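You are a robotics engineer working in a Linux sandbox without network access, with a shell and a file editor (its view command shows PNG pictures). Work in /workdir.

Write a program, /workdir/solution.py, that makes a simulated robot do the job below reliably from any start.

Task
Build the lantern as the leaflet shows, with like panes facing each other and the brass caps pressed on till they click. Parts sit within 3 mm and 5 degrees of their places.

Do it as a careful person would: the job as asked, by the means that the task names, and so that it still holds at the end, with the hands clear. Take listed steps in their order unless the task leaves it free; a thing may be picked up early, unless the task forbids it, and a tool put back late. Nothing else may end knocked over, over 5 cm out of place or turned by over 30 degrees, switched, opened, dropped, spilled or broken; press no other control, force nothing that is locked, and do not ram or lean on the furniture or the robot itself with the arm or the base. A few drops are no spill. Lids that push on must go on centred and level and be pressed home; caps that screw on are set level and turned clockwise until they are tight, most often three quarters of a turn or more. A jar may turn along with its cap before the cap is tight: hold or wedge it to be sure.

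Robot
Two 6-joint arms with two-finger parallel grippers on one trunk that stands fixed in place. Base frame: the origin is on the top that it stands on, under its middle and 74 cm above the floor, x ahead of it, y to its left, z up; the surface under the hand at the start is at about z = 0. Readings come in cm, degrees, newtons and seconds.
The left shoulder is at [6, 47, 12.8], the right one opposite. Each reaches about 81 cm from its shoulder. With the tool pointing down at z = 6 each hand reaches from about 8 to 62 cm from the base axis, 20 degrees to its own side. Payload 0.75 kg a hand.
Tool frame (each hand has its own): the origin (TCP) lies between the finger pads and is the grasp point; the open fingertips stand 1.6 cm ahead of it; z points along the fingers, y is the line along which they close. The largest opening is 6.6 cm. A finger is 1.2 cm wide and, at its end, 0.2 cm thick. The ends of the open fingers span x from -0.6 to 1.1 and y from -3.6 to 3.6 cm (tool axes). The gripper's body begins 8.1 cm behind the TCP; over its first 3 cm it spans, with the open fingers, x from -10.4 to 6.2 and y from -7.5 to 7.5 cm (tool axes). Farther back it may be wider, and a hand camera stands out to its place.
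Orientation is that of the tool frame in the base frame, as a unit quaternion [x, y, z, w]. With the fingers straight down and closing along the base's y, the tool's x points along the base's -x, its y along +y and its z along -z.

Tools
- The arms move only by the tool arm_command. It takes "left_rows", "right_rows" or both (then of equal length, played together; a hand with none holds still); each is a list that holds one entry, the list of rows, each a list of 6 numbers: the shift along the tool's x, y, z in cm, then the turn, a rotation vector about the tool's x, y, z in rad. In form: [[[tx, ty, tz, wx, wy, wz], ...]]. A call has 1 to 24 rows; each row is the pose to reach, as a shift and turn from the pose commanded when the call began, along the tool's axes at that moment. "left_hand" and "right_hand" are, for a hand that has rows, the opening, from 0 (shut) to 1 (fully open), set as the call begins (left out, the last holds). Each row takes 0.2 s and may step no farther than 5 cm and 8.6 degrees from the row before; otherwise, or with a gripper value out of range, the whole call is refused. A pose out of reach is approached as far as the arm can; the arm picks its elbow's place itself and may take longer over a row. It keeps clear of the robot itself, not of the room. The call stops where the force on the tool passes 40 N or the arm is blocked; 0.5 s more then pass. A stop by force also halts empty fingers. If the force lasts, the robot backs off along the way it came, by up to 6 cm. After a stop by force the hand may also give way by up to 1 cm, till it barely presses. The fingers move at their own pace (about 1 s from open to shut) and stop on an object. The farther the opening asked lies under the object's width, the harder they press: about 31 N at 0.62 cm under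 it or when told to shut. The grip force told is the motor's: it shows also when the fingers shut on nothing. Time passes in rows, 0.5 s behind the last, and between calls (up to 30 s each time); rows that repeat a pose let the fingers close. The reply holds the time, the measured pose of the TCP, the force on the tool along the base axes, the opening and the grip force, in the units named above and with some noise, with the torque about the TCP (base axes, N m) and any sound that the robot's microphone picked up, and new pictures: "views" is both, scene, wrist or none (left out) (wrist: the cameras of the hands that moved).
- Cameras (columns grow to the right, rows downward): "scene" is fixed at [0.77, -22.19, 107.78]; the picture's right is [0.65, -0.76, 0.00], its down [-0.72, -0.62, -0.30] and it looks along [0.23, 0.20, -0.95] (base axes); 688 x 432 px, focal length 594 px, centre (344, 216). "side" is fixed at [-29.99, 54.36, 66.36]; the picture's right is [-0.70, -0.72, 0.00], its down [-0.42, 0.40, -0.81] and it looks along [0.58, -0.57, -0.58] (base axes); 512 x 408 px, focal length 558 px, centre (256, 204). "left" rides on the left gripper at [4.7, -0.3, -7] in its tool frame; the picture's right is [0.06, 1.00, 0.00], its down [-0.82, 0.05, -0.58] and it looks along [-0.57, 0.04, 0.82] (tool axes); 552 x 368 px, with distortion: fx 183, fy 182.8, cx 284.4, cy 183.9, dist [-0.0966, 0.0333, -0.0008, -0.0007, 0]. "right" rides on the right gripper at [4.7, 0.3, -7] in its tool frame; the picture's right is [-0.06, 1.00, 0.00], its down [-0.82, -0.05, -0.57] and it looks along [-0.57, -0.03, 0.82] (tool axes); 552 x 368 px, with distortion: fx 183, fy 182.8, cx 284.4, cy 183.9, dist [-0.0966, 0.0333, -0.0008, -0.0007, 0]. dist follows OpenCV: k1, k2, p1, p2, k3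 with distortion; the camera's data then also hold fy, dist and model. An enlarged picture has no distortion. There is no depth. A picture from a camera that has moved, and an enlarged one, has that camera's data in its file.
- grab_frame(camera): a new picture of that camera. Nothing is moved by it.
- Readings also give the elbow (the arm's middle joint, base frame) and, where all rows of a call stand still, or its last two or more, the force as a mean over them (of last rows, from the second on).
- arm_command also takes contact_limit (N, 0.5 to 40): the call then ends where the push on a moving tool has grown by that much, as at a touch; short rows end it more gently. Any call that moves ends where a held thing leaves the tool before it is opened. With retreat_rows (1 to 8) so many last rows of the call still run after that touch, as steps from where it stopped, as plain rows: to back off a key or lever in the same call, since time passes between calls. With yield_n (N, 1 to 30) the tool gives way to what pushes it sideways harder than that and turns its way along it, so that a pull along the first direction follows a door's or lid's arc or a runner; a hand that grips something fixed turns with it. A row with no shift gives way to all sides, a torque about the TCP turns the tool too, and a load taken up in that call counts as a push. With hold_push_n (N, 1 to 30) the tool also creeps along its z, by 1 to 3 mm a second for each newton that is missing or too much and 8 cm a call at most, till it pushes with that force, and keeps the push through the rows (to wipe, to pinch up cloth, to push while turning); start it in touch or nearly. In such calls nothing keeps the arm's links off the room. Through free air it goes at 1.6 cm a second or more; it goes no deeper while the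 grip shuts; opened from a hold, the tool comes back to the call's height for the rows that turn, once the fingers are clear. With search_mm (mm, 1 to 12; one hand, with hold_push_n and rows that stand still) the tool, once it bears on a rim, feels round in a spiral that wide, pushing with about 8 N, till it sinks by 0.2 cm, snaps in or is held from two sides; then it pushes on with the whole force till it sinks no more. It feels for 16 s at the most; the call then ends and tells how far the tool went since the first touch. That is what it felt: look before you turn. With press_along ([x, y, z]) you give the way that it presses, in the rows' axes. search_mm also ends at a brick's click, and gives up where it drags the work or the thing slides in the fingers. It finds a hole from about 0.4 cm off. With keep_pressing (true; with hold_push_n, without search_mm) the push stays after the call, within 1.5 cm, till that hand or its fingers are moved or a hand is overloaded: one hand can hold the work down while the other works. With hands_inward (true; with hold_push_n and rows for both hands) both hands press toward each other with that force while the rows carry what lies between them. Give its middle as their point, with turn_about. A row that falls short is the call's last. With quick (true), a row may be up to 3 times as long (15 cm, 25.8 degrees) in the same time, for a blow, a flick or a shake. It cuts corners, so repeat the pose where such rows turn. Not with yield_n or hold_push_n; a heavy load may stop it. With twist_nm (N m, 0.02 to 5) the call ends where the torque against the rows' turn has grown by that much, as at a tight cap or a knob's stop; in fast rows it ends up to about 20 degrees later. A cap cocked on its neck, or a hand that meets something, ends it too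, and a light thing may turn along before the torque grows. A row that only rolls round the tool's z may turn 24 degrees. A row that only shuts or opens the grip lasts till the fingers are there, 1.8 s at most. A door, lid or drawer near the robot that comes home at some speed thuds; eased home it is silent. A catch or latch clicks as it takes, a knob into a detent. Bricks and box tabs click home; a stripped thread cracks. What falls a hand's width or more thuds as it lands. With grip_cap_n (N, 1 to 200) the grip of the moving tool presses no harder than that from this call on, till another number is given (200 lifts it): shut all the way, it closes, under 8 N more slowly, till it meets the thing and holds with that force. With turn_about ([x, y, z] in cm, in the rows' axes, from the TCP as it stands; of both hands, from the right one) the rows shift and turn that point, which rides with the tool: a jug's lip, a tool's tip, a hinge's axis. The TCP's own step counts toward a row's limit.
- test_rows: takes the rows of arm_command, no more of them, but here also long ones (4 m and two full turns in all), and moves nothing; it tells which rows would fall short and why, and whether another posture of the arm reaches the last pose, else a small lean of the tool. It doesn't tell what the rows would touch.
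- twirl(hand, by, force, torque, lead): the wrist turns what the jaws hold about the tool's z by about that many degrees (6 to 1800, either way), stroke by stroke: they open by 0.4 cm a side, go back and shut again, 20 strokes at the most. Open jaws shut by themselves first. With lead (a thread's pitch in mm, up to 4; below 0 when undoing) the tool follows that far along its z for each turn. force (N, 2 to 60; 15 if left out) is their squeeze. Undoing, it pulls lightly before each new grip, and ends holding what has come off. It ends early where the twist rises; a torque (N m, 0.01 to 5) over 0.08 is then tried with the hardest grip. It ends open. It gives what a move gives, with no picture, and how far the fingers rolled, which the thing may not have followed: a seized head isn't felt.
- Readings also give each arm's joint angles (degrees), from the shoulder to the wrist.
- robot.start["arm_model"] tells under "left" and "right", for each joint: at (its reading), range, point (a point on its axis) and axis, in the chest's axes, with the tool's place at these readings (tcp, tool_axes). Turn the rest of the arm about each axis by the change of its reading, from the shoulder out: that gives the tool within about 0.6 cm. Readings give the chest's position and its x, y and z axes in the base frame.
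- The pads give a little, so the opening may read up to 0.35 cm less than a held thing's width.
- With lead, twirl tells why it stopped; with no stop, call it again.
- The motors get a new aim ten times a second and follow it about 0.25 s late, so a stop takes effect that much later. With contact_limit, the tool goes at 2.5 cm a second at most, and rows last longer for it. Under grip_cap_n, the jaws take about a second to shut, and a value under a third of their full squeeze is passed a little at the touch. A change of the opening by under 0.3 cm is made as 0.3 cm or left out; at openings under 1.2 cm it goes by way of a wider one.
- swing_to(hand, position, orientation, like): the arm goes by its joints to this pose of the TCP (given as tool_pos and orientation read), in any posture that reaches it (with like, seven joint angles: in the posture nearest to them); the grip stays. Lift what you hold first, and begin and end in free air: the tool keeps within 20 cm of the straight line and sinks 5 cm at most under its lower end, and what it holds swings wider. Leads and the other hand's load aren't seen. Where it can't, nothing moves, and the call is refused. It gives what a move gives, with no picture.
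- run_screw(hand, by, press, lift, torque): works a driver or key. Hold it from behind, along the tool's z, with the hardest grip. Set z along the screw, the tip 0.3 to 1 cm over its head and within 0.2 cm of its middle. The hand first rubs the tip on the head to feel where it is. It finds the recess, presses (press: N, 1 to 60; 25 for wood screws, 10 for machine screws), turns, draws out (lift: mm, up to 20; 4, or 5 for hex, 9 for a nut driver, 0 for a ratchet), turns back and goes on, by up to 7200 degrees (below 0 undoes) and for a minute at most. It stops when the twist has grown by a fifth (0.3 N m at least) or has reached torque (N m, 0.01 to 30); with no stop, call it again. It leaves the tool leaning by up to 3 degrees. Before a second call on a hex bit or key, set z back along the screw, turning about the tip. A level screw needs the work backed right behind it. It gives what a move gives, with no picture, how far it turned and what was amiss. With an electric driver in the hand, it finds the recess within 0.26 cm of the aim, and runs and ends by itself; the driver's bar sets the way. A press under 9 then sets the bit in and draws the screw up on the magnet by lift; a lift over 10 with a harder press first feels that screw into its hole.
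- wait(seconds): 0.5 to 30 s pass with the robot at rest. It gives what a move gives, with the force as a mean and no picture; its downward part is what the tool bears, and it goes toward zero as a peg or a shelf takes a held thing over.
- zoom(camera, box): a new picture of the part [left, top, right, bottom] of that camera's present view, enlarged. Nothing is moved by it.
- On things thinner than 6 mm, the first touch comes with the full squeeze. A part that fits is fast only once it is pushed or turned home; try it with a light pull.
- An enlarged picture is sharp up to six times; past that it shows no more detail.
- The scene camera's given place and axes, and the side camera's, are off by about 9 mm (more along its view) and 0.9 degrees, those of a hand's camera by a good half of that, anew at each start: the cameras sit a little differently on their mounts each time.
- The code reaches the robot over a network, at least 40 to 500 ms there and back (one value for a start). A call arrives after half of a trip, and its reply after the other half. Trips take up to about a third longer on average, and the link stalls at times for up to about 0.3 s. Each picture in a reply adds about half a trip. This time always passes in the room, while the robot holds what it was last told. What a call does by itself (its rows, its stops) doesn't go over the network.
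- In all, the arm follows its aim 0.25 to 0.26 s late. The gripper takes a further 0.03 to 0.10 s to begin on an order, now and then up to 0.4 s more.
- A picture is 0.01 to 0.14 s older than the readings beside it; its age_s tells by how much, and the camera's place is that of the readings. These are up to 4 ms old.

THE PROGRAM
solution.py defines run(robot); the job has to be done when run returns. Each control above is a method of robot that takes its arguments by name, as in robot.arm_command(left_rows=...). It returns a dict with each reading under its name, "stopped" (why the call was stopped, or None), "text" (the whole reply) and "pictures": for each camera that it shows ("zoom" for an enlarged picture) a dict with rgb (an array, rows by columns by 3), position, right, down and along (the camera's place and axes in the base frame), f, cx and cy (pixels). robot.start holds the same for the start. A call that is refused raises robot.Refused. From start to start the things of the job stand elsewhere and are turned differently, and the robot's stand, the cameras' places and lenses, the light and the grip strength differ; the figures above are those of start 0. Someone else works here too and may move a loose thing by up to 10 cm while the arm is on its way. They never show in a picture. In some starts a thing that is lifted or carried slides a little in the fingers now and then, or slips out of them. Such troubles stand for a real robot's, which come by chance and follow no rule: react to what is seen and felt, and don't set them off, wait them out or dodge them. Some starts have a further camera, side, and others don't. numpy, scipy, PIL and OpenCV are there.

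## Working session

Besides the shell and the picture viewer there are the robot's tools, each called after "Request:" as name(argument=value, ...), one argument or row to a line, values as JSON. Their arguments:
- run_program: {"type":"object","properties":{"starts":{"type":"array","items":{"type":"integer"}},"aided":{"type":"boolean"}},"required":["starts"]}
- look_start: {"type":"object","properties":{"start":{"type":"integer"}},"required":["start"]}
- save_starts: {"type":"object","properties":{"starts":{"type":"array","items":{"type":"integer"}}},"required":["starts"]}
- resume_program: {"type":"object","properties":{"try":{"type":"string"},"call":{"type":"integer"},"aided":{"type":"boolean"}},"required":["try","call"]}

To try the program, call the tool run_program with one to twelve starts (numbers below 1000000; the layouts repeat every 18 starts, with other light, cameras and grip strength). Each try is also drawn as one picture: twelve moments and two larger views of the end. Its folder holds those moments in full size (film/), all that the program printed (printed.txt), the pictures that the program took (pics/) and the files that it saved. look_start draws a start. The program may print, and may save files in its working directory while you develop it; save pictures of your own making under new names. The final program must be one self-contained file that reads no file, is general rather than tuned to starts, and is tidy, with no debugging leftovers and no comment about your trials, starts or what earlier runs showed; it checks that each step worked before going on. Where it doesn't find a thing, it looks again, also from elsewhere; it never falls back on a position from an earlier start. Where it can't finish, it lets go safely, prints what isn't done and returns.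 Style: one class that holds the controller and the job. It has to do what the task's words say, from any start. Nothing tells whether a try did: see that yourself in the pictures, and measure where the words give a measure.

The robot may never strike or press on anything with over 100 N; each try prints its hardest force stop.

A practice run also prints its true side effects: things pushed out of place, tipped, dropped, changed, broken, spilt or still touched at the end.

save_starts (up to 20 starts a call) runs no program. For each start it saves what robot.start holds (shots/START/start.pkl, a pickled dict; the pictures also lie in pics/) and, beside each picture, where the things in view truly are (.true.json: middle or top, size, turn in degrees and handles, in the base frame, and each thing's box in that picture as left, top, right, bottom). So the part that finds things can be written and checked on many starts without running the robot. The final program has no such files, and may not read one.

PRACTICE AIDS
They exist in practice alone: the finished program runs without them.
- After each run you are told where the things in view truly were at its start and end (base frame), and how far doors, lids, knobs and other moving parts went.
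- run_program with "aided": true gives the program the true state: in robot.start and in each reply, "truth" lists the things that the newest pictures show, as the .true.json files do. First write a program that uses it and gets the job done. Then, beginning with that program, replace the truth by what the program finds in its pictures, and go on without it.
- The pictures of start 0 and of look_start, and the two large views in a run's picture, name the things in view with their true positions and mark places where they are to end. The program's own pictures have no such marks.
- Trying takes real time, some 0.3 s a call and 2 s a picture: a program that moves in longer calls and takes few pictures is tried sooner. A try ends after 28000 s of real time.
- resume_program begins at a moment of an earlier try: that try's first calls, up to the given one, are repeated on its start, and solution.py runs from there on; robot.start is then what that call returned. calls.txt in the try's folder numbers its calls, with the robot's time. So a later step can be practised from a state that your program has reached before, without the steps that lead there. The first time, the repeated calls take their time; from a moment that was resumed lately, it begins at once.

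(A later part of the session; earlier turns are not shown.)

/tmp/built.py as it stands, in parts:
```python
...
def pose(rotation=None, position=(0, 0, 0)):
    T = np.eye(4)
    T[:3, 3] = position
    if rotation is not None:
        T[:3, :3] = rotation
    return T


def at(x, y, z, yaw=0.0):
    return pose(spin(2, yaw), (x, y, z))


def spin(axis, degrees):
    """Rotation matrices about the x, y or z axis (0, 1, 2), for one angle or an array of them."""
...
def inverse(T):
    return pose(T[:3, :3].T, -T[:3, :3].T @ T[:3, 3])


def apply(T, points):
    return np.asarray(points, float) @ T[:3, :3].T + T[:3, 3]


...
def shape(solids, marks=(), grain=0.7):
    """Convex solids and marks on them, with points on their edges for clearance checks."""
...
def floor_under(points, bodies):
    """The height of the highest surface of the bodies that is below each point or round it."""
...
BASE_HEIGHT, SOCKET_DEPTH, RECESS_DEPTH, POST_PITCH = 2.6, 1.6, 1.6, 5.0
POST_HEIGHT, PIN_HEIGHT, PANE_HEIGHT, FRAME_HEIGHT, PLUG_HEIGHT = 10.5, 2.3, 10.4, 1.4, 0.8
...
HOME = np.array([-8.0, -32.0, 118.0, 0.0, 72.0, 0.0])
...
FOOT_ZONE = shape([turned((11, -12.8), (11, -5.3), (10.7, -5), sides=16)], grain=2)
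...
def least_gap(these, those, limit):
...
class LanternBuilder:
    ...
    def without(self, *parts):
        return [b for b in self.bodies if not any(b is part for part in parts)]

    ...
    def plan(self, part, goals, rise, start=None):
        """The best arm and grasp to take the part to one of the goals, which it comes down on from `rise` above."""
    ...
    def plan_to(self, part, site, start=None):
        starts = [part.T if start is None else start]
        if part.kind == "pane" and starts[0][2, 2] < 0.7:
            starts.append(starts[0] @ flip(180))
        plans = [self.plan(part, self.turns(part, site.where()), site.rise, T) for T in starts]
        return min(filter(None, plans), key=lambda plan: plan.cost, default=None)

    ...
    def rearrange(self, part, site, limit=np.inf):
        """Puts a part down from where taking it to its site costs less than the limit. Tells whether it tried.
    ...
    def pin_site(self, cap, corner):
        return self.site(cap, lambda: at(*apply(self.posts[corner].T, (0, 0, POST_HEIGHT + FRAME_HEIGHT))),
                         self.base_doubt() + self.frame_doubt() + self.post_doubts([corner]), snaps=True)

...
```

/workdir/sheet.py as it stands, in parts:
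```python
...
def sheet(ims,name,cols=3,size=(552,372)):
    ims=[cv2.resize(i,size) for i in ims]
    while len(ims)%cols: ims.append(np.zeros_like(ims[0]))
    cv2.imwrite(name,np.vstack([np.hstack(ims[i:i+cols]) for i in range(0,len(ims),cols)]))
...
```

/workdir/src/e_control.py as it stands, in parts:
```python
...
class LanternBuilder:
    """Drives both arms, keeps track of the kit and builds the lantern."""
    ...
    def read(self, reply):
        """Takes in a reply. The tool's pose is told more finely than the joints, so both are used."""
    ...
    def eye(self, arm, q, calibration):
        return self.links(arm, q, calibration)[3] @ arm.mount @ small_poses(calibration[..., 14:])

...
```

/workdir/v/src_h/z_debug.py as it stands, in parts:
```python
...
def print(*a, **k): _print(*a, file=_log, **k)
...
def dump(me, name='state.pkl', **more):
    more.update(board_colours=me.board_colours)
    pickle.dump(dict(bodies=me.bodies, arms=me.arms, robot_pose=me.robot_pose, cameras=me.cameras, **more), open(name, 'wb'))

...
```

View /workdir/runs/048_start293/film.png

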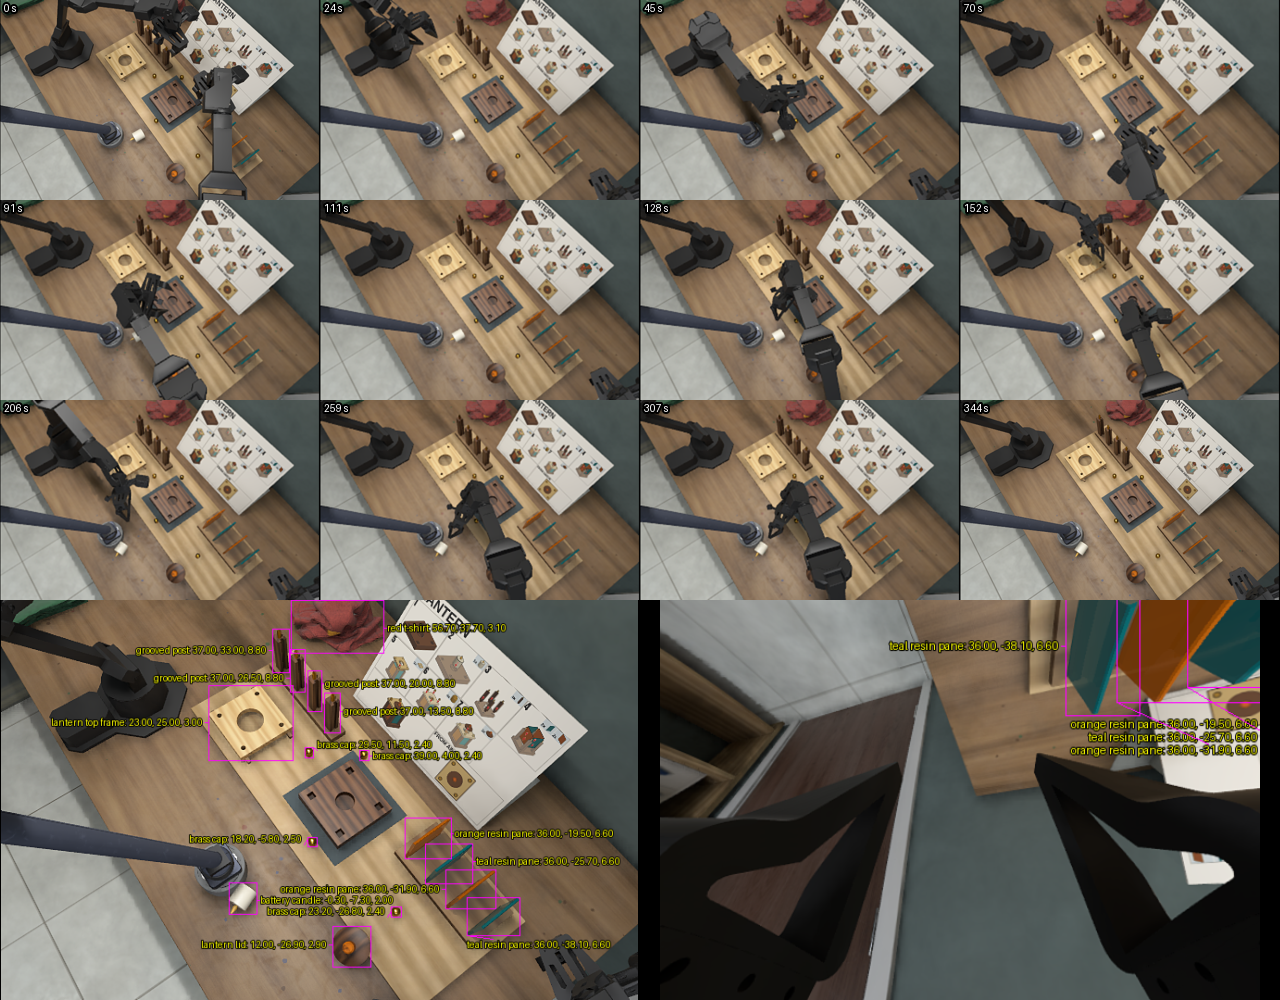

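```bash
cd /workdir; cat > t52.py <<'EOF'
import glob,re,numpy as np
num=r'\[\s*(-?[\d.]+)\s+(-?[\d.]+)\s+(-?[\d.]+)\s*\]'
tot=0
for f in sorted(glob.glob('runs/0[34]*/log.txt')):
    L=open(f).read().split('\n'); last=None; pend=None; tot+=1; nfit=0
    for l in L:
        m=re.match(r'(FIT|REARRANGE) (\w+) '+num,l)
        if m:
            p=np.array(m.groups()[2:],float); nfit+=l.startswith('FIT')
            if pend is not None and m[2]==pend[0]:
                d=p-pend[1]
                if np.linalg.norm(d[:2])>2: print(f.split('/')[1],m[2],pend[2],pend[3],pend[1],'->',p,'%.1f'%np.linalg.norm(d[:2]))
            pend=None; last=(m[2],p,m[1],nfit)
        m=re.match(r'\s+inspect (\w+) ([\d.]+) ([\d.]+)',l)
        if m and float(m[2])+0.3*float(m[3])<0.45 and last: pend=last
print(tot)
EOF
python3 t52.py; cat src/g_finding.py
```

```text
036_start214 cap FIT 15 [ 11.03 -46.48   0.94] -> [ 15.17 -47.86   0.96] 4.4
036_start219 cap FIT 12 [13.87 -8.97  1.29] -> [10.83 -4.21  1.48] 5.6
040_start222 lid FIT 16 [ -4.63 -31.81   1.39] -> [ -6.53 -26.79   1.36] 5.4
040_start224 cap FIT 11 [ 17.14 -28.32   0.04] -> [ 20.34 -34.79   0.11] 7.2
040_start226 candle FIT 1 [-0.62 16.59  1.43] -> [-8.93 15.9   1.46] 8.3
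040_start232 cap FIT 12 [-14.13 -17.88   1.54] -> [ -8.32 -10.66   1.43] 9.3
043_start239 candle REARRANGE 1 [-17.57  -3.75   1.91] -> [-16.96   4.94   2.14] 8.7
043_start241 candle FIT 1 [-18.71   7.19   0.08] -> [-20.96  -2.07   0.14] 9.5
043_start242 cap FIT 14 [-10.61  -1.79   1.5 ] -> [-12.23   4.2    1.49] 6.2
044_start249 cap FIT 11 [  0.41 -24.43   1.39] -> [ -5.13 -16.23   1.47] 9.9
045_start260 cap FIT 13 [ 0.91 18.69  1.47] -> [-1.89 10.72  1.46] 8.4
048_start293 candle REARRANGE 1 [-17.57  -3.72   2.03] -> [-26.15  -3.26   1.87] 8.6
048_start301 cap FIT 12 [ 16.54 -36.52   0.18] -> [ 20.64 -43.53   0.15] 8.1
048_start304 candle FIT 1 [ -8.36 -18.15   1.47] -> [ -0.35 -12.58   1.44] 9.8
048_start307 lid FIT 15 [ -4.82 -16.02   1.35] -> [ -2.15 -24.24   1.37] 8.6
81

    # ------------------------------------------------------------ finding parts

    def tint_map(self, view, tint):
        return tinted(view, tint, np.median(self.board_colours.get(view.name) or self.board_colours["scene"], 0))

    def tint_share(self, part, views, tint=None, halo=False):
        """The share of the part's telling points, or of a halo round its outline, that show its tint."""
        points = 1.25 * part.shape.points - 0.25 * part.shape.centre if halo else LOOKS[part.kind].points
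        points, found = apply(part.T, points), [[]]
        for view in views if tint or part.tint else ():
            shown = in_picture(view, points) & ~unseen(view, points, self.without(part))
            if halo:
                shown &= ~hidden(view.T[:3, 3], 2 * points - view.T[:3, 3], [part], 0.1)
            column, row = project(view, points[shown]).astype(int).T
            found.append(self.tint_map(view, tint or part.tint)[row, column])
        found = np.concatenate(found)
        return found.sum() / (len(found) + 1)

    def overviews(self):
        """Fresh pictures of the table: from the fixed cameras first, then from hands that go round it."""
        for arm in self.arms:
            self.travel(arm, HOME, opening=FULL_OPENING)
        fields = [np.array(list(itertools.product((-30, 25), (y - 17, y + 17), (2,)))) for y in (-38, -8, 22)]
        views = [self.look(name, field) for name in self.cameras for field in fields]
        for view in views:
            self.measure([view], [])
        yield views
        for places in (((11, 0), (-14, 5), (15, 26), (-12, 30)), ((0, 0), (0, 14), (5, 42), (-22, 18), (-24, -6))):
            views = []
            for arm in self.arms:
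                for x, y in places:
                    views += self.survey(arm, (x, -arm.side * y))
                self.travel(arm, HOME)
            yield views

    def traces(self, part, views):
        """Places where the part's tint shows and nothing that is known explains it, the clearest first."""
        corner, cell, areas = np.array([-40.0, -70.0]), 0.5, np.zeros((150, 260), np.float32)
        height = 3.0 if part.kind in ("candle", "lid") else 1.0
        colourful = [b for b in self.bodies if b.kind not in FLOORS]
        for view in views:
            uv = 2 * np.argwhere(self.tint_map(view, part.tint)[::2, ::2])[:, ::-1]
            stride = len(uv) // 4000 + 1
            rays = np.c_[(uv[::stride] - view.centre) / view.f, np.ones(len(uv[::stride]))] @ view.T[:3, :3].T
            rays = rays[unit(rays)[:, 2] < -0.45]
            rays = rays[~hidden(view.T[:3, 3], view.T[:3, 3] - rays * view.T[2, 3] / rays[:, 2:], colourful, 0.5)]
            seen = np.zeros_like(areas)
            for level in {BOARD_TOP / 2, 3.6, self.frame.T[2, 3] + FRAME_HEIGHT if self.frame.placed else 3.6}:
                depth = (level + height - view.T[2, 3]) / rays[:, 2]
                points = view.T[:3, 3] + depth[:, None] * rays
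                index = np.floor((points[:, :2] - corner) / cell).astype(int)
                keep = np.flatnonzero((depth > 5) & ((index >= 0) & (index < areas.shape)).all(1))
                keep = keep[abs(floor_under(points[keep], self.bodies) - level) < 1]
                keep = keep[~unseen(view, points[keep], self.bodies)]
                np.add.at(seen, tuple(index[keep].T), stride * (2 * depth[keep] / view.f) ** 2)
            areas += cv2.GaussianBlur(np.minimum(seen, 0.5), (0, 0), 3 if part.kind in ("candle", "pane") else 1.5)
        places = []
        while len(places) < 5 and areas.max() > 0.025:
            i, j = np.unravel_index(areas.argmax(), areas.shape)
            places.append(corner + (np.array([i, j]) + 0.5) * cell)
            cv2.circle(areas, (int(j), int(i)), 6, 0, -1)
        return places

    def silhouettes(self, pane, views, place):
        """The poses near a place in which a pane best covers what shows of its tint."""
        others, charts = [b for b in self.without(pane) if b.kind not in ("table", "board", "robot")], []
        for view in views:
            found = self.tint_map(view, pane.tint)[2::4, 2::4]
            uv = 4 * np.argwhere(found | True)[:, ::-1] + 2
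            rays = np.c_[(uv - view.centre) / view.f, np.ones(len(uv))] @ view.T[:3, :3].T
            far = view.T[:3, 3] + rays * (view.T[2, 3] - 0.5) / np.maximum(-rays[:, 2:], 0.2)
            chart = np.where(found.ravel(), 1, 0.7 * (unseen(view, far, others) - 1))
            chart[hidden(view.T[:3, 3], far, [b for b in others if b.tint == pane.tint], 0.3)] = 0
            charts.append((view, chart.reshape(found.shape) * ((view.T[:3, 3] - (*place, 5)) ** 2).sum()))
        starts = [pose(spin(2, heading) @ spin(0, tilt), (*place, 5)) @ at(0, 0, -PANE_HEIGHT / 2)
                  for heading in SQUARE for tilt in (30, 90)]
        for doubt in (spread(2.5, 25), spread(0.6, 6)):
            fits = sorted((search_silhouette(charts, T, doubt, self.rng) for T in starts), key=lambda fit: -fit[1])
            starts = [T @ flip(turn) for T, _ in fits[:3] for turn in (0, 90)]
        return [T if T[2, 2] > 0 else T @ flip(180) for T, _ in fits[:4]]

    def outlines(self, part, views):
        """For a part without a tint of its own: the place near its last one where its edges fit best."""
        last = part.T
        guesses = [T for step in itertools.product((-8, -4, 0, 4, 8), repeat=2)
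                   for T in self.resting(part, last[:2, 3] + step)[:1]]
        self.likeliest(part, views, guesses, spread((2, 2, 0.4), (2, 2, 25)))
        found, part.T = part.T, last
        return [found]

    def resting(self, part, place):
        """The poses in which a part may lie with its telling points at the place."""
        looks, poses = LOOKS[part.kind], []
        floors = [b for b in self.bodies if b.kind in FLOORS]
        for tilt in looks.tilts:
            for heading in range(0, 360 if tilt or part.kind not in ROUND else 1, 30):
                R = spin(2, heading) @ spin(0, tilt)
                T = pose(R, np.r_[place, 40] - R @ looks.points.mean(0))
                points = apply(T, part.shape.points)
                levels = np.percentile(floor_under(points, floors), (15, 85), method="nearest")
                poses += [shifted(T, (level - points[:, 2].min()) * UP) for level in levels[int(np.ptp(levels) < 0.5):]]
                if part.kind == "post" and np.ptp(levels) >= 0.5:
                    poses[-2:] = [let_down(part.shape, poses[-1], floors)]
        return poses

    def likeliest(self, part, views, guesses, doubt):
        """Gives the part the pose that fits best, starting from each guess. Tells how well it fits."""
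        steady = [Record(**{**vars(view), "prior": view.T, "covariance": view.fitted,
                            "blockers": view.blockers + self.without(part)}) for view in views]
        results = []
        for T in guesses:
            part.T = part.prior = T
            part.covariance = about(doubt, -T[:3, :3] @ LOOKS[part.kind].points.mean(0))
            part.T = nudged(T, search_edges(self.edge_groups(views, [part], 7), T[:3, 3], part.covariance, self.rng))
            for view, original in zip(steady, views):
                view.T = original.T
            adjust(steady, [part], [part], (3, 2, 1.5, 1.2))
            gap = least_gap([part], self.without(part), 2.0)
            seated = any(np.linalg.norm((part.T - seat)[:3, 3]) < 0.6 for seat in part.haunts)
            afloat = 0 if seated else max(gap - 0.3, -gap - (0.9 if part.kind == "pane" else 0.3), 0)
            score = part.match * min(part.count / 30, 1) + 0.3 * (self.tint_share(part, views) - afloat)
            spill = part.kind == "cap" and self.tint_share(part, views, halo=True)
            results.append((score + 0.1 * seated - spill, score, part.T))
        _, score, part.T = max(results, key=lambda result: result[0])
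        return score

    def find_grooves(self, post, views):
        """Of a post's four turns about its axis, gives it the one whose grooves the pictures show."""
        def evidence(T):
            self.likeliest(post, views, [T], spread(0.02, 0.3))
            print("   grooves %.2f %d %.1f" % (post.match, post.count, (post.match - 0.3) * post.count), T[:3, 0])  #D
            return (post.match - 0.3) * post.count

        post.T = max([post.T @ at(0, 0, 0, yaw) for yaw in SQUARE], key=evidence)

    def examine(self, part, guesses, doubt, bar, again=True):
        """Looks from two sides for the part in one of these poses. Tells whether it fits better than the bar."""
        points = np.vstack([apply(T, part.shape.points[::len(part.shape.points) // 12]) for T in guesses])
        middle, margin = points.mean(0), 4.0 if part.kind == "pane" else 1.5
        frame = np.array(list(itertools.product(*zip(points.min(0) - margin, points.max(0) + margin))))
        sights = (points + middle) / 2
        views = self.pictures_of(sights, frame, self.cameras)
        self.bodies.append(part)
        part.T = guesses[0]
        for arm in sorted(self.arms, key=lambda arm: arm.side * middle[1]) * 2:
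            if sum(view.name in HANDS for view in views) == 0 or len(views) < 2:
                if self.post_hand(arm, sights, views[-1].T[:3, 3] if views else middle, (30, 42, 55), without=part):
                    views.append(self.look(arm.name, frame + 2 * np.sign(frame - middle)))
        self.bodies = self.without(part)
        if not views:
            return False
        self.measure(views, [])
        if part.kind == "pane":
            guesses, doubt = guesses + self.silhouettes(part, views, middle[:2]), spread(0.7, 7)
        self.bodies.append(part)
        self.likeliest(part, views, guesses, doubt)
        if part.kind == "cap":  # Standing or lying, a cap looks much the same unless the guess is close.
            guesses = [part.T] + self.resting(part, apply(part.T, part.shape.centre)[:2])
            self.likeliest(part, views, guesses, spread(0.25, (4, 4, 10)))
        score = self.likeliest(part, views, [part.T], spread(0.15, 4))
        framed = np.mean([in_picture(view, apply(part.T, part.shape.points)).mean() for view in views]) > 0.9
        again = again and (not framed or part.kind == "post" and len(guesses) > 1)
        part.lost = again or score < (bar if part.tint else 0.45)
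        if part.lost:
            self.bodies = self.without(part)
        elif part.kind == "post":
            self.find_grooves(part, views)
        return not part.lost or again and score > 0.35 and self.examine(part, [part.T], doubt, bar, False)

    def search(self, part, guesses=(), views=()):
        """Looks for a part where it is likely to be, then all over the table. Tells whether it was found."""
        self.bodies = self.without(part)
        if any(self.examine(part, [T], spread((0.3, 0.3, 0.2), 3), 0.65) for T in guesses):
            return True
        for pictures, bar in zip(itertools.chain([views], self.overviews()), (0.65, 0.6, 0.5, 0.45)):
            if part.kind == "pane":
                trials = (self.silhouettes(part, pictures, place)[:1] for place in self.traces(part, pictures))
            elif part.tint:
                trials = (self.resting(part, place) for place in self.traces(part, pictures))
            else:
                trials = [self.outlines(part, pictures)] if pictures else []
            if any(self.examine(part, poses, spread((0.6, 0.6, 0.3), (7, 7, 12)), bar) for poses in trials):
                return True
        return False
```

```bash
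cd /workdir; ls runs/048_start293/pics | tail -30 | grep png | tr '\n' ' '; python3 - <<'EOF'
import cv2,glob,numpy as np
fs=sorted(glob.glob('/workdir/runs/048_start293/pics/*.png'))[-3:]
ims=[cv2.imread(f) for f in fs]+[cv2.imread(sorted(glob.glob('/workdir/runs/048_start289/film/*.png'))[-1])]
ims=[cv2.resize(i,None,fx=380/i.shape[0],fy=380/i.shape[0]) for i in ims]
cv2.imwrite('/tmp/sheet.png',np.hstack(ims))
EOF
```

```text
111_zoom.png 113_zoom.png 114_zoom.png 115_zoom.png 117_zoom.png 118_zoom.png 119_zoom.png 121_zoom.png 122_zoom.png 123_zoom.png 124_zoom.png 126_zoom.png 127_zoom.png 128_zoom.png 129_zoom.png 
```

View /tmp/sheet.png

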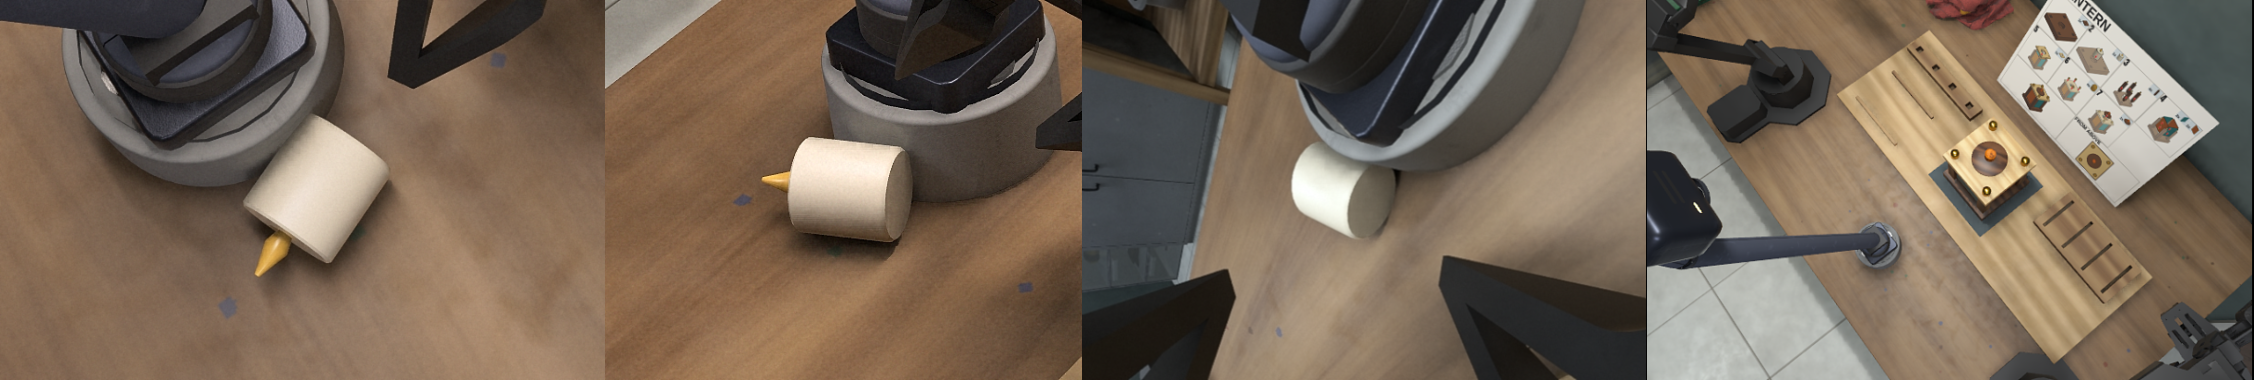

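```bash
cd /workdir; cat > t53.py <<'EOF'
# Monte Carlo: parts moved by 4..10 cm; is there a way to fit them?
exec(open('mock.py').read())
def load(f):
    me=LanternBuilder.__new__(LanternBuilder); vars(me).update(pickle.load(open(f,'rb'))); return me
def states():
    out={}
    for d in sorted(glob.glob('runs/04[458]_*')):
        fs=sorted(glob.glob(d+'/st/*.pkl'))
        if len(fs)>=16: out[int(d.split('start')[1])%18]=fs
    return out
def scene(fs,name):
    me=load(fs[0]); 
    if name=='candle':
        part=me.candle; return me,part,me.site(part,lambda: me.base.T@at(0,0,BASE_HEIGHT-RECESS_DEPTH))
    first=me; k=int(name[3]) if name!='lid' else None
    me=next(m for m in map(load,fs[9:]) if m.frame.placed)
    part,was=(me.lid,first.lid) if k is None else (me.caps[k],first.caps[k])
    if np.linalg.norm((part.T-was.T)[:2,3])>3: return None
    if k is None:
        me.bodies=[b for b in me.bodies if b.kind!='cap']
        return me,part,me.site(part,lambda: me.frame.T@at(0,0,FRAME_HEIGHT-PLUG_HEIGHT),over=1.5)
    return me,part,me.pin_site(part,(-1,1 if part.T[1,3]>0 else -1))
def verdict(me,part,site):
    for a in me.arms: a.q=HOME.copy()
    part.misses=[]
    p=me.plan_to(part,site)
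    if p: return 'direct %.1f'%p.cost
    got=[]
    me.carry=lambda part,plan,stop: got.append(plan.cost)
    sv=me.stopovers; me.stopovers=lambda part: sv(part)[:3]
    me.rearrange(part,site); del me.stopovers, me.carry
    return 'via %.1f'%got[0] if got else 'NONE'
if __name__=='__main__':
    import builtins,io
    rng=np.random.default_rng(int(sys.argv[1])); S=states(); t0=time.time(); out=open(sys.argv[2],'w',buffering=1); sys.stdout=io.StringIO()
    while time.time()-t0<float(sys.argv[3]):
        lay=rng.choice(list(S)); name=rng.choice(['candle','lid','cap0','cap1','cap2','cap3'])
        sc=scene(S[lay],name)
        if not sc: continue
        me,part,site=sc; c=apply(part.T,part.shape.centre)
        a=rng.uniform(0,6.283); d=rng.uniform(4,10)*np.array([np.cos(a),np.sin(a),0])
        R=part.T[:3,:3] if part.T[2,2]<0.7 else np.eye(3)
        T=pose(spin(2,rng.uniform(-30,30))@R); T[:3,3]=c+d-T[:3,:3]@part.shape.centre
        pts=apply(T,part.shape.points); fl=floor_under(np.c_[pts[:,:2],np.full(len(pts),4.0)],[b for b in me.bodies if b.kind in('table','board')])
        if np.ptp(fl)>0.25 or fl.max()>1.7: continue
        T[2,3]+=fl.max()-pts[:,2].min(); part.T=T
        if least_gap([part],[b for b in me.without(part) if b.kind not in('table','board')]+[b for a in me.arms for b in [Record(shape=FOOT_ZONE,T=me.robot_pose@a.shoulder)]],1)<0.1: continue
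        t1=time.time(); v=verdict(me,part,site); cc=apply(T,part.shape.centre)
        print(lay,name,'lying' if T[2,2]<.7 else 'up',cc.round(1),apply(inverse(me.robot_pose),cc).round(1),v,'%.0fs'%(time.time()-t1),file=out)
        if v=='NONE' or float(v.split()[1])>5: pickle.dump((S[lay],name,T),open('v/mc/%s_%d_%s_%d.pkl'%(v.split()[0],lay,name,rng.integers(1e6)),'wb'))
EOF
mkdir -p v/mc; export OMP_NUM_THREADS=1 OPENBLAS_NUM_THREADS=1; (python3 t53.py 1 /tmp/m1.txt 520 2>/tmp/e1.txt &); python3 t53.py 2 /tmp/m2.txt 520 2>/tmp/e2.txt; cat /tmp/e1.txt /tmp/e2.txt | tail; cat /tmp/m1.txt /tmp/m2.txt | wc -l; cat /tmp/m1.txt /tmp/m2.txt | grep -v "direct [0-3]"
```

```text
249
12 cap0 up [-15.5   6.    1. ] [11.8  2.5  1. ] NONE 21s
17 candle lying [24.7 21.   2.1] [58.6 13.6  2.1] NONE 13s
17 candle lying [24.2 23.5  2.1] [58.1 16.1  2.1] NONE 15s
17 cap3 lying [ -8.6 -24.1   2.3] [ 25.7 -31.7   2.3] via 3.5 25s
10 cap1 lying [-20.9 -24.5   0.9] [  9.3 -27.4   0.9] NONE 25s
12 cap3 lying [ -6.8 -43.    0.9] [ 19.3 -46.7   0.9] NONE 22s
3 cap1 up [11.8 -1.   2.4] [44.6 -9.7  2.4] NONE 26s
2 cap2 up [13.5 -1.7  2.4] [52.2 -6.   2.4] NONE 24s
3 cap1 up [17.  -6.4  1. ] [ 49.6 -15.1   1. ] NONE 23s
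3 cap1 up [17.2 -6.3  1. ] [ 49.9 -15.1   1. ] NONE 20s
17 candle lying [17.8 19.6  2.1] [51.7 12.1  2.1] NONE 13s
13 cap2 lying [-23.9 -18.3   0.9] [ 10.5 -26.1   0.9] direct 5.1 3s
17 cap3 lying [ -9.5 -23.3   2.3] [ 24.8 -31.    2.3] NONE 20s
17 cap3 lying [-22.4 -20.6   0.9] [ 11.8 -28.4   0.9] direct 6.8 2s
17 candle lying [24.  30.9  2.1] [57.8 23.5  2.1] via 2.2 24s
```

```bash
cd /workdir; ls; wc -l src/*.py; cat build.sh; cat src/h_planning.py
```

```text
__pycache__
build.sh
dev.py
dump.py
ed.py
ev.sh
ex1.py
ex2.py
ex3.py
ex4.py
exlib.py
fitk.py
fr.py
geo0.py
kin0.py
lg.sh
meas.py
mock.py
pics
pnp1.py
pv.py
runs
sheet.py
shots
solution.py
src
start0
t1.py
t10.py
t11.py
t12.py
t13.py
t14.py
t15.py
t16.py
t17.py
t18.py
t19.py
t2.py
t20.py
t21.py
t22.py
t23.py
t24.py
t25.py
t26.py
t27.py
t28.py
t29.py
t3.py
t30.py
t31.py
t32.py
t4.py
t40.py
t41.py
t42.py
t43.py
t44.py
t45.py
t46.py
t47.py
t48.py
t49.py
t5.py
t50.py
t51.py
t52.py
t53.py
t6.py
t7.py
t8.py
t9.py
v
vis0.py
x1.py
x10.py
x11.py
x12.py
x2.py
x3.py
x4.py
x5.py
x6.py
x7.py
x8.py
x9.py
   218 src/a_geometry.py
   115 src/b_kit.py
   248 src/c_edges.py
   138 src/d_arm.py
   286 src/e_control.py
   209 src/f_looking.py
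   186 src/g_finding.py
   134 src/h_planning.py
   263 src/i_handling.py
   270 src/j_job.py
     4 src/y_run.py
   140 src/z_debug.py
  2211 total
#!/bin/bash
# build.sh [experiment file]: dev build; build.sh final: the clean program
cd /workdir
if [ "$1" = final ]; then cat src/[a-y]_*.py | grep -v '#D$' > solution.py; else cat src/[a-y]_*.py src/z_debug.py $1 > solution.py; fi
python3 -m py_compile solution.py && wc -l solution.py
    # ------------------------------------------------------------ planning

    def grasps(self, part):
        """Tool poses in the part's frame, how awkward each is, and by how much the tool comes in askew.

        A fallen pane can be taken with the tool steeper than the pane is: one finger goes under its
        edge, and the pane swings up into the grip.
        """
        handling = HANDLING[part.kind]
        up = part.T[2, :3]
        fallen = up[2] < (0.98 if part.kind == "pane" else 0.7)
        x, y, _ = -up if fallen else part.T[0, :3]
        anyhow = np.degrees(np.arctan2(y, x)) + (np.array([0, -10, 10]) if fallen else np.arange(0, 360, 15))
        leans = (0, 15, 28, 38, 46, 53, 60) + ((68, 78, 90, 100, 112, 125) if fallen else ())
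        aheads = FALLEN_AHEADS[part.kind] if fallen and part.kind in FALLEN_AHEADS else [handling.ahead]
        options = []
        for point, azimuths in handling.pads:
            off_centre = 0.1 * np.hypot(*point[:2]) + 0.4 * abs(point[2] - FIRM_HOLD) * (point[2] > 5)
            for azimuth, lean, roll, ahead in itertools.product(azimuths or anyhow, leans, (0, 180), aheads):
                G = pose(leaning(azimuth, lean, roll), point) @ at(0, 0, -ahead)
                at_edge = part.kind == "pane" and depth_outside(SHAPES["pane"].solids[0], point - 1.45 * G[:3, 2]) > 0
                cost = min(lean / 45, 1.4) ** 2 + off_centre + 1.5 * (ahead - aheads[0])
                options += [(G, cost + skew / 50, skew * np.sign(up @ G[:3, 1])) for skew in (0, 18, 32, 42)
                            if skew <= 50 * abs(up[1]) * at_edge and (lean or not roll)]
        return map(np.array, zip(*options))

    def stations(self, part, T, rise):
        """Tool poses round a grasp at T: the grasp itself, drawn back, and lifted."""
        lifted = T.copy()
        lifted[..., 2, 3] += rise
        return T, T @ at(0, 0, -HANDLING[part.kind].back), lifted

    def crowding(self, arm, part, T, rise, opening, things, least=0.75):
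        """What the hand's lack of room at a grasp's stations costs; fingers may come closer than the rest."""
        gap, foot = 2.0, 3.6
        grasp, back, lifted = self.stations(part, T, rise)
        shut = min(opening, getattr(HANDLING[part.kind], "width", opening))
        for station, width in zip((grasp, back, (grasp + back) / 2, lifted, grasp), [opening] * 4 + [shut]):
            parts = self.arm_bodies(arm, self.solve(arm, station), width)
            gap = least_gap(parts[4:], things, gap - 0.7) + 0.7
            gap = least_gap(parts[2:4], things, gap)
            gap = least_gap(parts[3:4], parts[:2], gap + 2) - 2
            if gap < least:
                return np.inf
            foot = self.room_at_foot(arm, parts[3:], foot)
        return 0.6 * (2 - gap) ** 2 + 8 * max(1.1 - gap, 0) ** 2 + min(3.6 - foot, 2.4) ** 2

    def plan(self, part, goals, rise, start=None):
        """The best arm and grasp to take the part to one of the goals, which it comes down on from `rise` above."""
        handling = HANDLING[part.kind]
        start = part.T if start is None else start
        grasps, awkwardness, angles = self.grasps(Record(kind=part.kind, T=start))
        skews = stack_poses(spin(0, angles), 1.2 * UP) @ at(0, 0, -1.2)
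        picks, puts = start @ grasps @ skews, np.array(goals)[:, None] @ grasps
        lifts = min(handling.sink, 2.0) + 1.5 + abs(angles) / 6
        things, options = self.without(part), []
        floors = [b for b in things if b.kind in ("board", "base")]
        for side, (y, z) in itertools.product((-1, 1), ((handling.wide / 2, 1.5), (7.5, -7.5))):
            points = picks[:, :3] @ (0, side * y, z, 1)
            awkwardness[points[:, 2] < floor_under(points + 3 * UP, floors)] = np.inf
        for arm in self.arms:
            costs = [np.max([strain(self.solve(arm, T)) for T in self.stations(part, poses, height)], 0)
                     for poses, height in ((picks, lifts), (puts, rise))]
            total = costs[0] + costs[1] + awkwardness
            for tried, grasp in part.misses:
                total += (tried is arm) * np.maximum(1 - np.linalg.norm(offset(grasps, grasp)[:, 3:], axis=1) / 0.7, 0)
            options += [(total[k, g], arm, k, g) for k, g in np.argwhere(np.isfinite(total))]
        options.sort(key=lambda option: option[0])
        best, known = None, {}
        for cost, arm, k, g in options:
            if best and cost >= best.cost:
                break
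            for T, height, opening in ((picks[g], lifts[g], handling.wide), (puts[k, g], rise, handling.loose)):
                key = arm.name, opening, T.round(2).tobytes()
                if key not in known:
                    known[key] = self.crowding(arm, part, T, height, opening, things)
                cost += known[key]
                if cost == np.inf:
                    break
            if cost < (best.cost if best else np.inf):
                best = Record(cost=cost, arm=arm, start=start, goal=goals[k],
                              grasp=grasps[g], skew=skews[g], lift=lifts[g])
        if best and np.linalg.norm((best.goal - start)[:2, 3]) < 2:
            best.lift = max(best.lift, best.goal[2, 3] + rise - start[2, 3])
        return best

    def turns(self, part, T):
        """The poses in which the part would sit at T just as well."""
        step = 15 if part.kind in ROUND else {"post": 360, "pane": 180, "frame": 90}[part.kind]
        return [T @ at(0, 0, 0, yaw) for yaw in range(0, 360, step)]

    def post_hand(self, arm, points, other_eye, slants, coming=(), without=None):
        """Takes a free hand to where it sees the points from another side than the other eye does."""
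        target = points.mean(0)
        options = np.vstack([arm.q, self.viewpoints(arm, target, (19, 25, 32), slants)])
        screens = self.without(without) + self.arm_bodies(self.other(arm))
        taken = unit(target - other_eye)
        scores, shares = [], {}
        for k, (q, T) in enumerate(zip(options, self.eye(arm, options, arm.calibration))):
            key = T[:3, 3].round(1).tobytes()
            if key not in shares:
                shares[key] = 1 - hidden(T[:3, 3], points, screens).mean()
            sight = target - T[:3, 3]
            useful = angle_between(sight, T[:3, :3] @ spin(0, 20)[:, 2]) < 22 and shares[key] > 0.1
            scores.append(useful * (20 + 6 * shares[key] - np.linalg.norm(sight) / 14 - strain(q)
                                    - abs(angle_between(sight, -UP) - slants[1]) / 30 - 2 * (unit(sight) @ taken) ** 4
                                    - abs(q - arm.q).max() / 90 + 0.2 * (k == 0)))
        things = self.surroundings(arm) + list(coming)
        for k in np.argsort(np.nan_to_num(scores))[::-1][:150]:
            if scores[k] > 0 and self.clearance(arm, options[k], things, 3.0, FULL_OPENING) >= 3.0:
                if k == 0 or self.go_through(arm, self.route(arm, options[k], 2.5), FULL_OPENING):
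                    return True
        return False

    def watch(self, arm, points, postures):
        """Posts the other hand where it sees the points, clear of the arm's coming postures."""
        other = self.other(arm)
        coming = [b for q in postures for b in self.arm_bodies(arm, q)]
        if not self.post_hand(other, points, self.camera(arm.name)[0][:3, 3], (45, 58, 70), coming, arm.held):
            if self.clearance(other, other.q, coming, 3.0) < 3.0:
                self.travel(other, HOME)

    def pictures_of(self, points, frame, names=None, without=None):
        """Pictures that hold the frame, from the cameras that see a good part of the points."""
        views = []
        screens = self.without(without) + [b for arm in self.arms for b in self.arm_bodies(arm)]
        for name in (*HANDS, *self.cameras) if names is None else names:
            T, lens = self.camera(name)[0], self.lenses[name]
            probe = Record(T=T, f=lens["f"], centre=np.array([lens["cx"], lens["cy"]]),
                           size=np.array(lens["rgb"].shape[1::-1]))
            shown = in_picture(probe, points) & ~hidden(T[:3, 3], points, screens)
            if shown.mean() > (0.15 if name in HANDS else 0.5):
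                views.append(self.look(name, frame))
        return views
```

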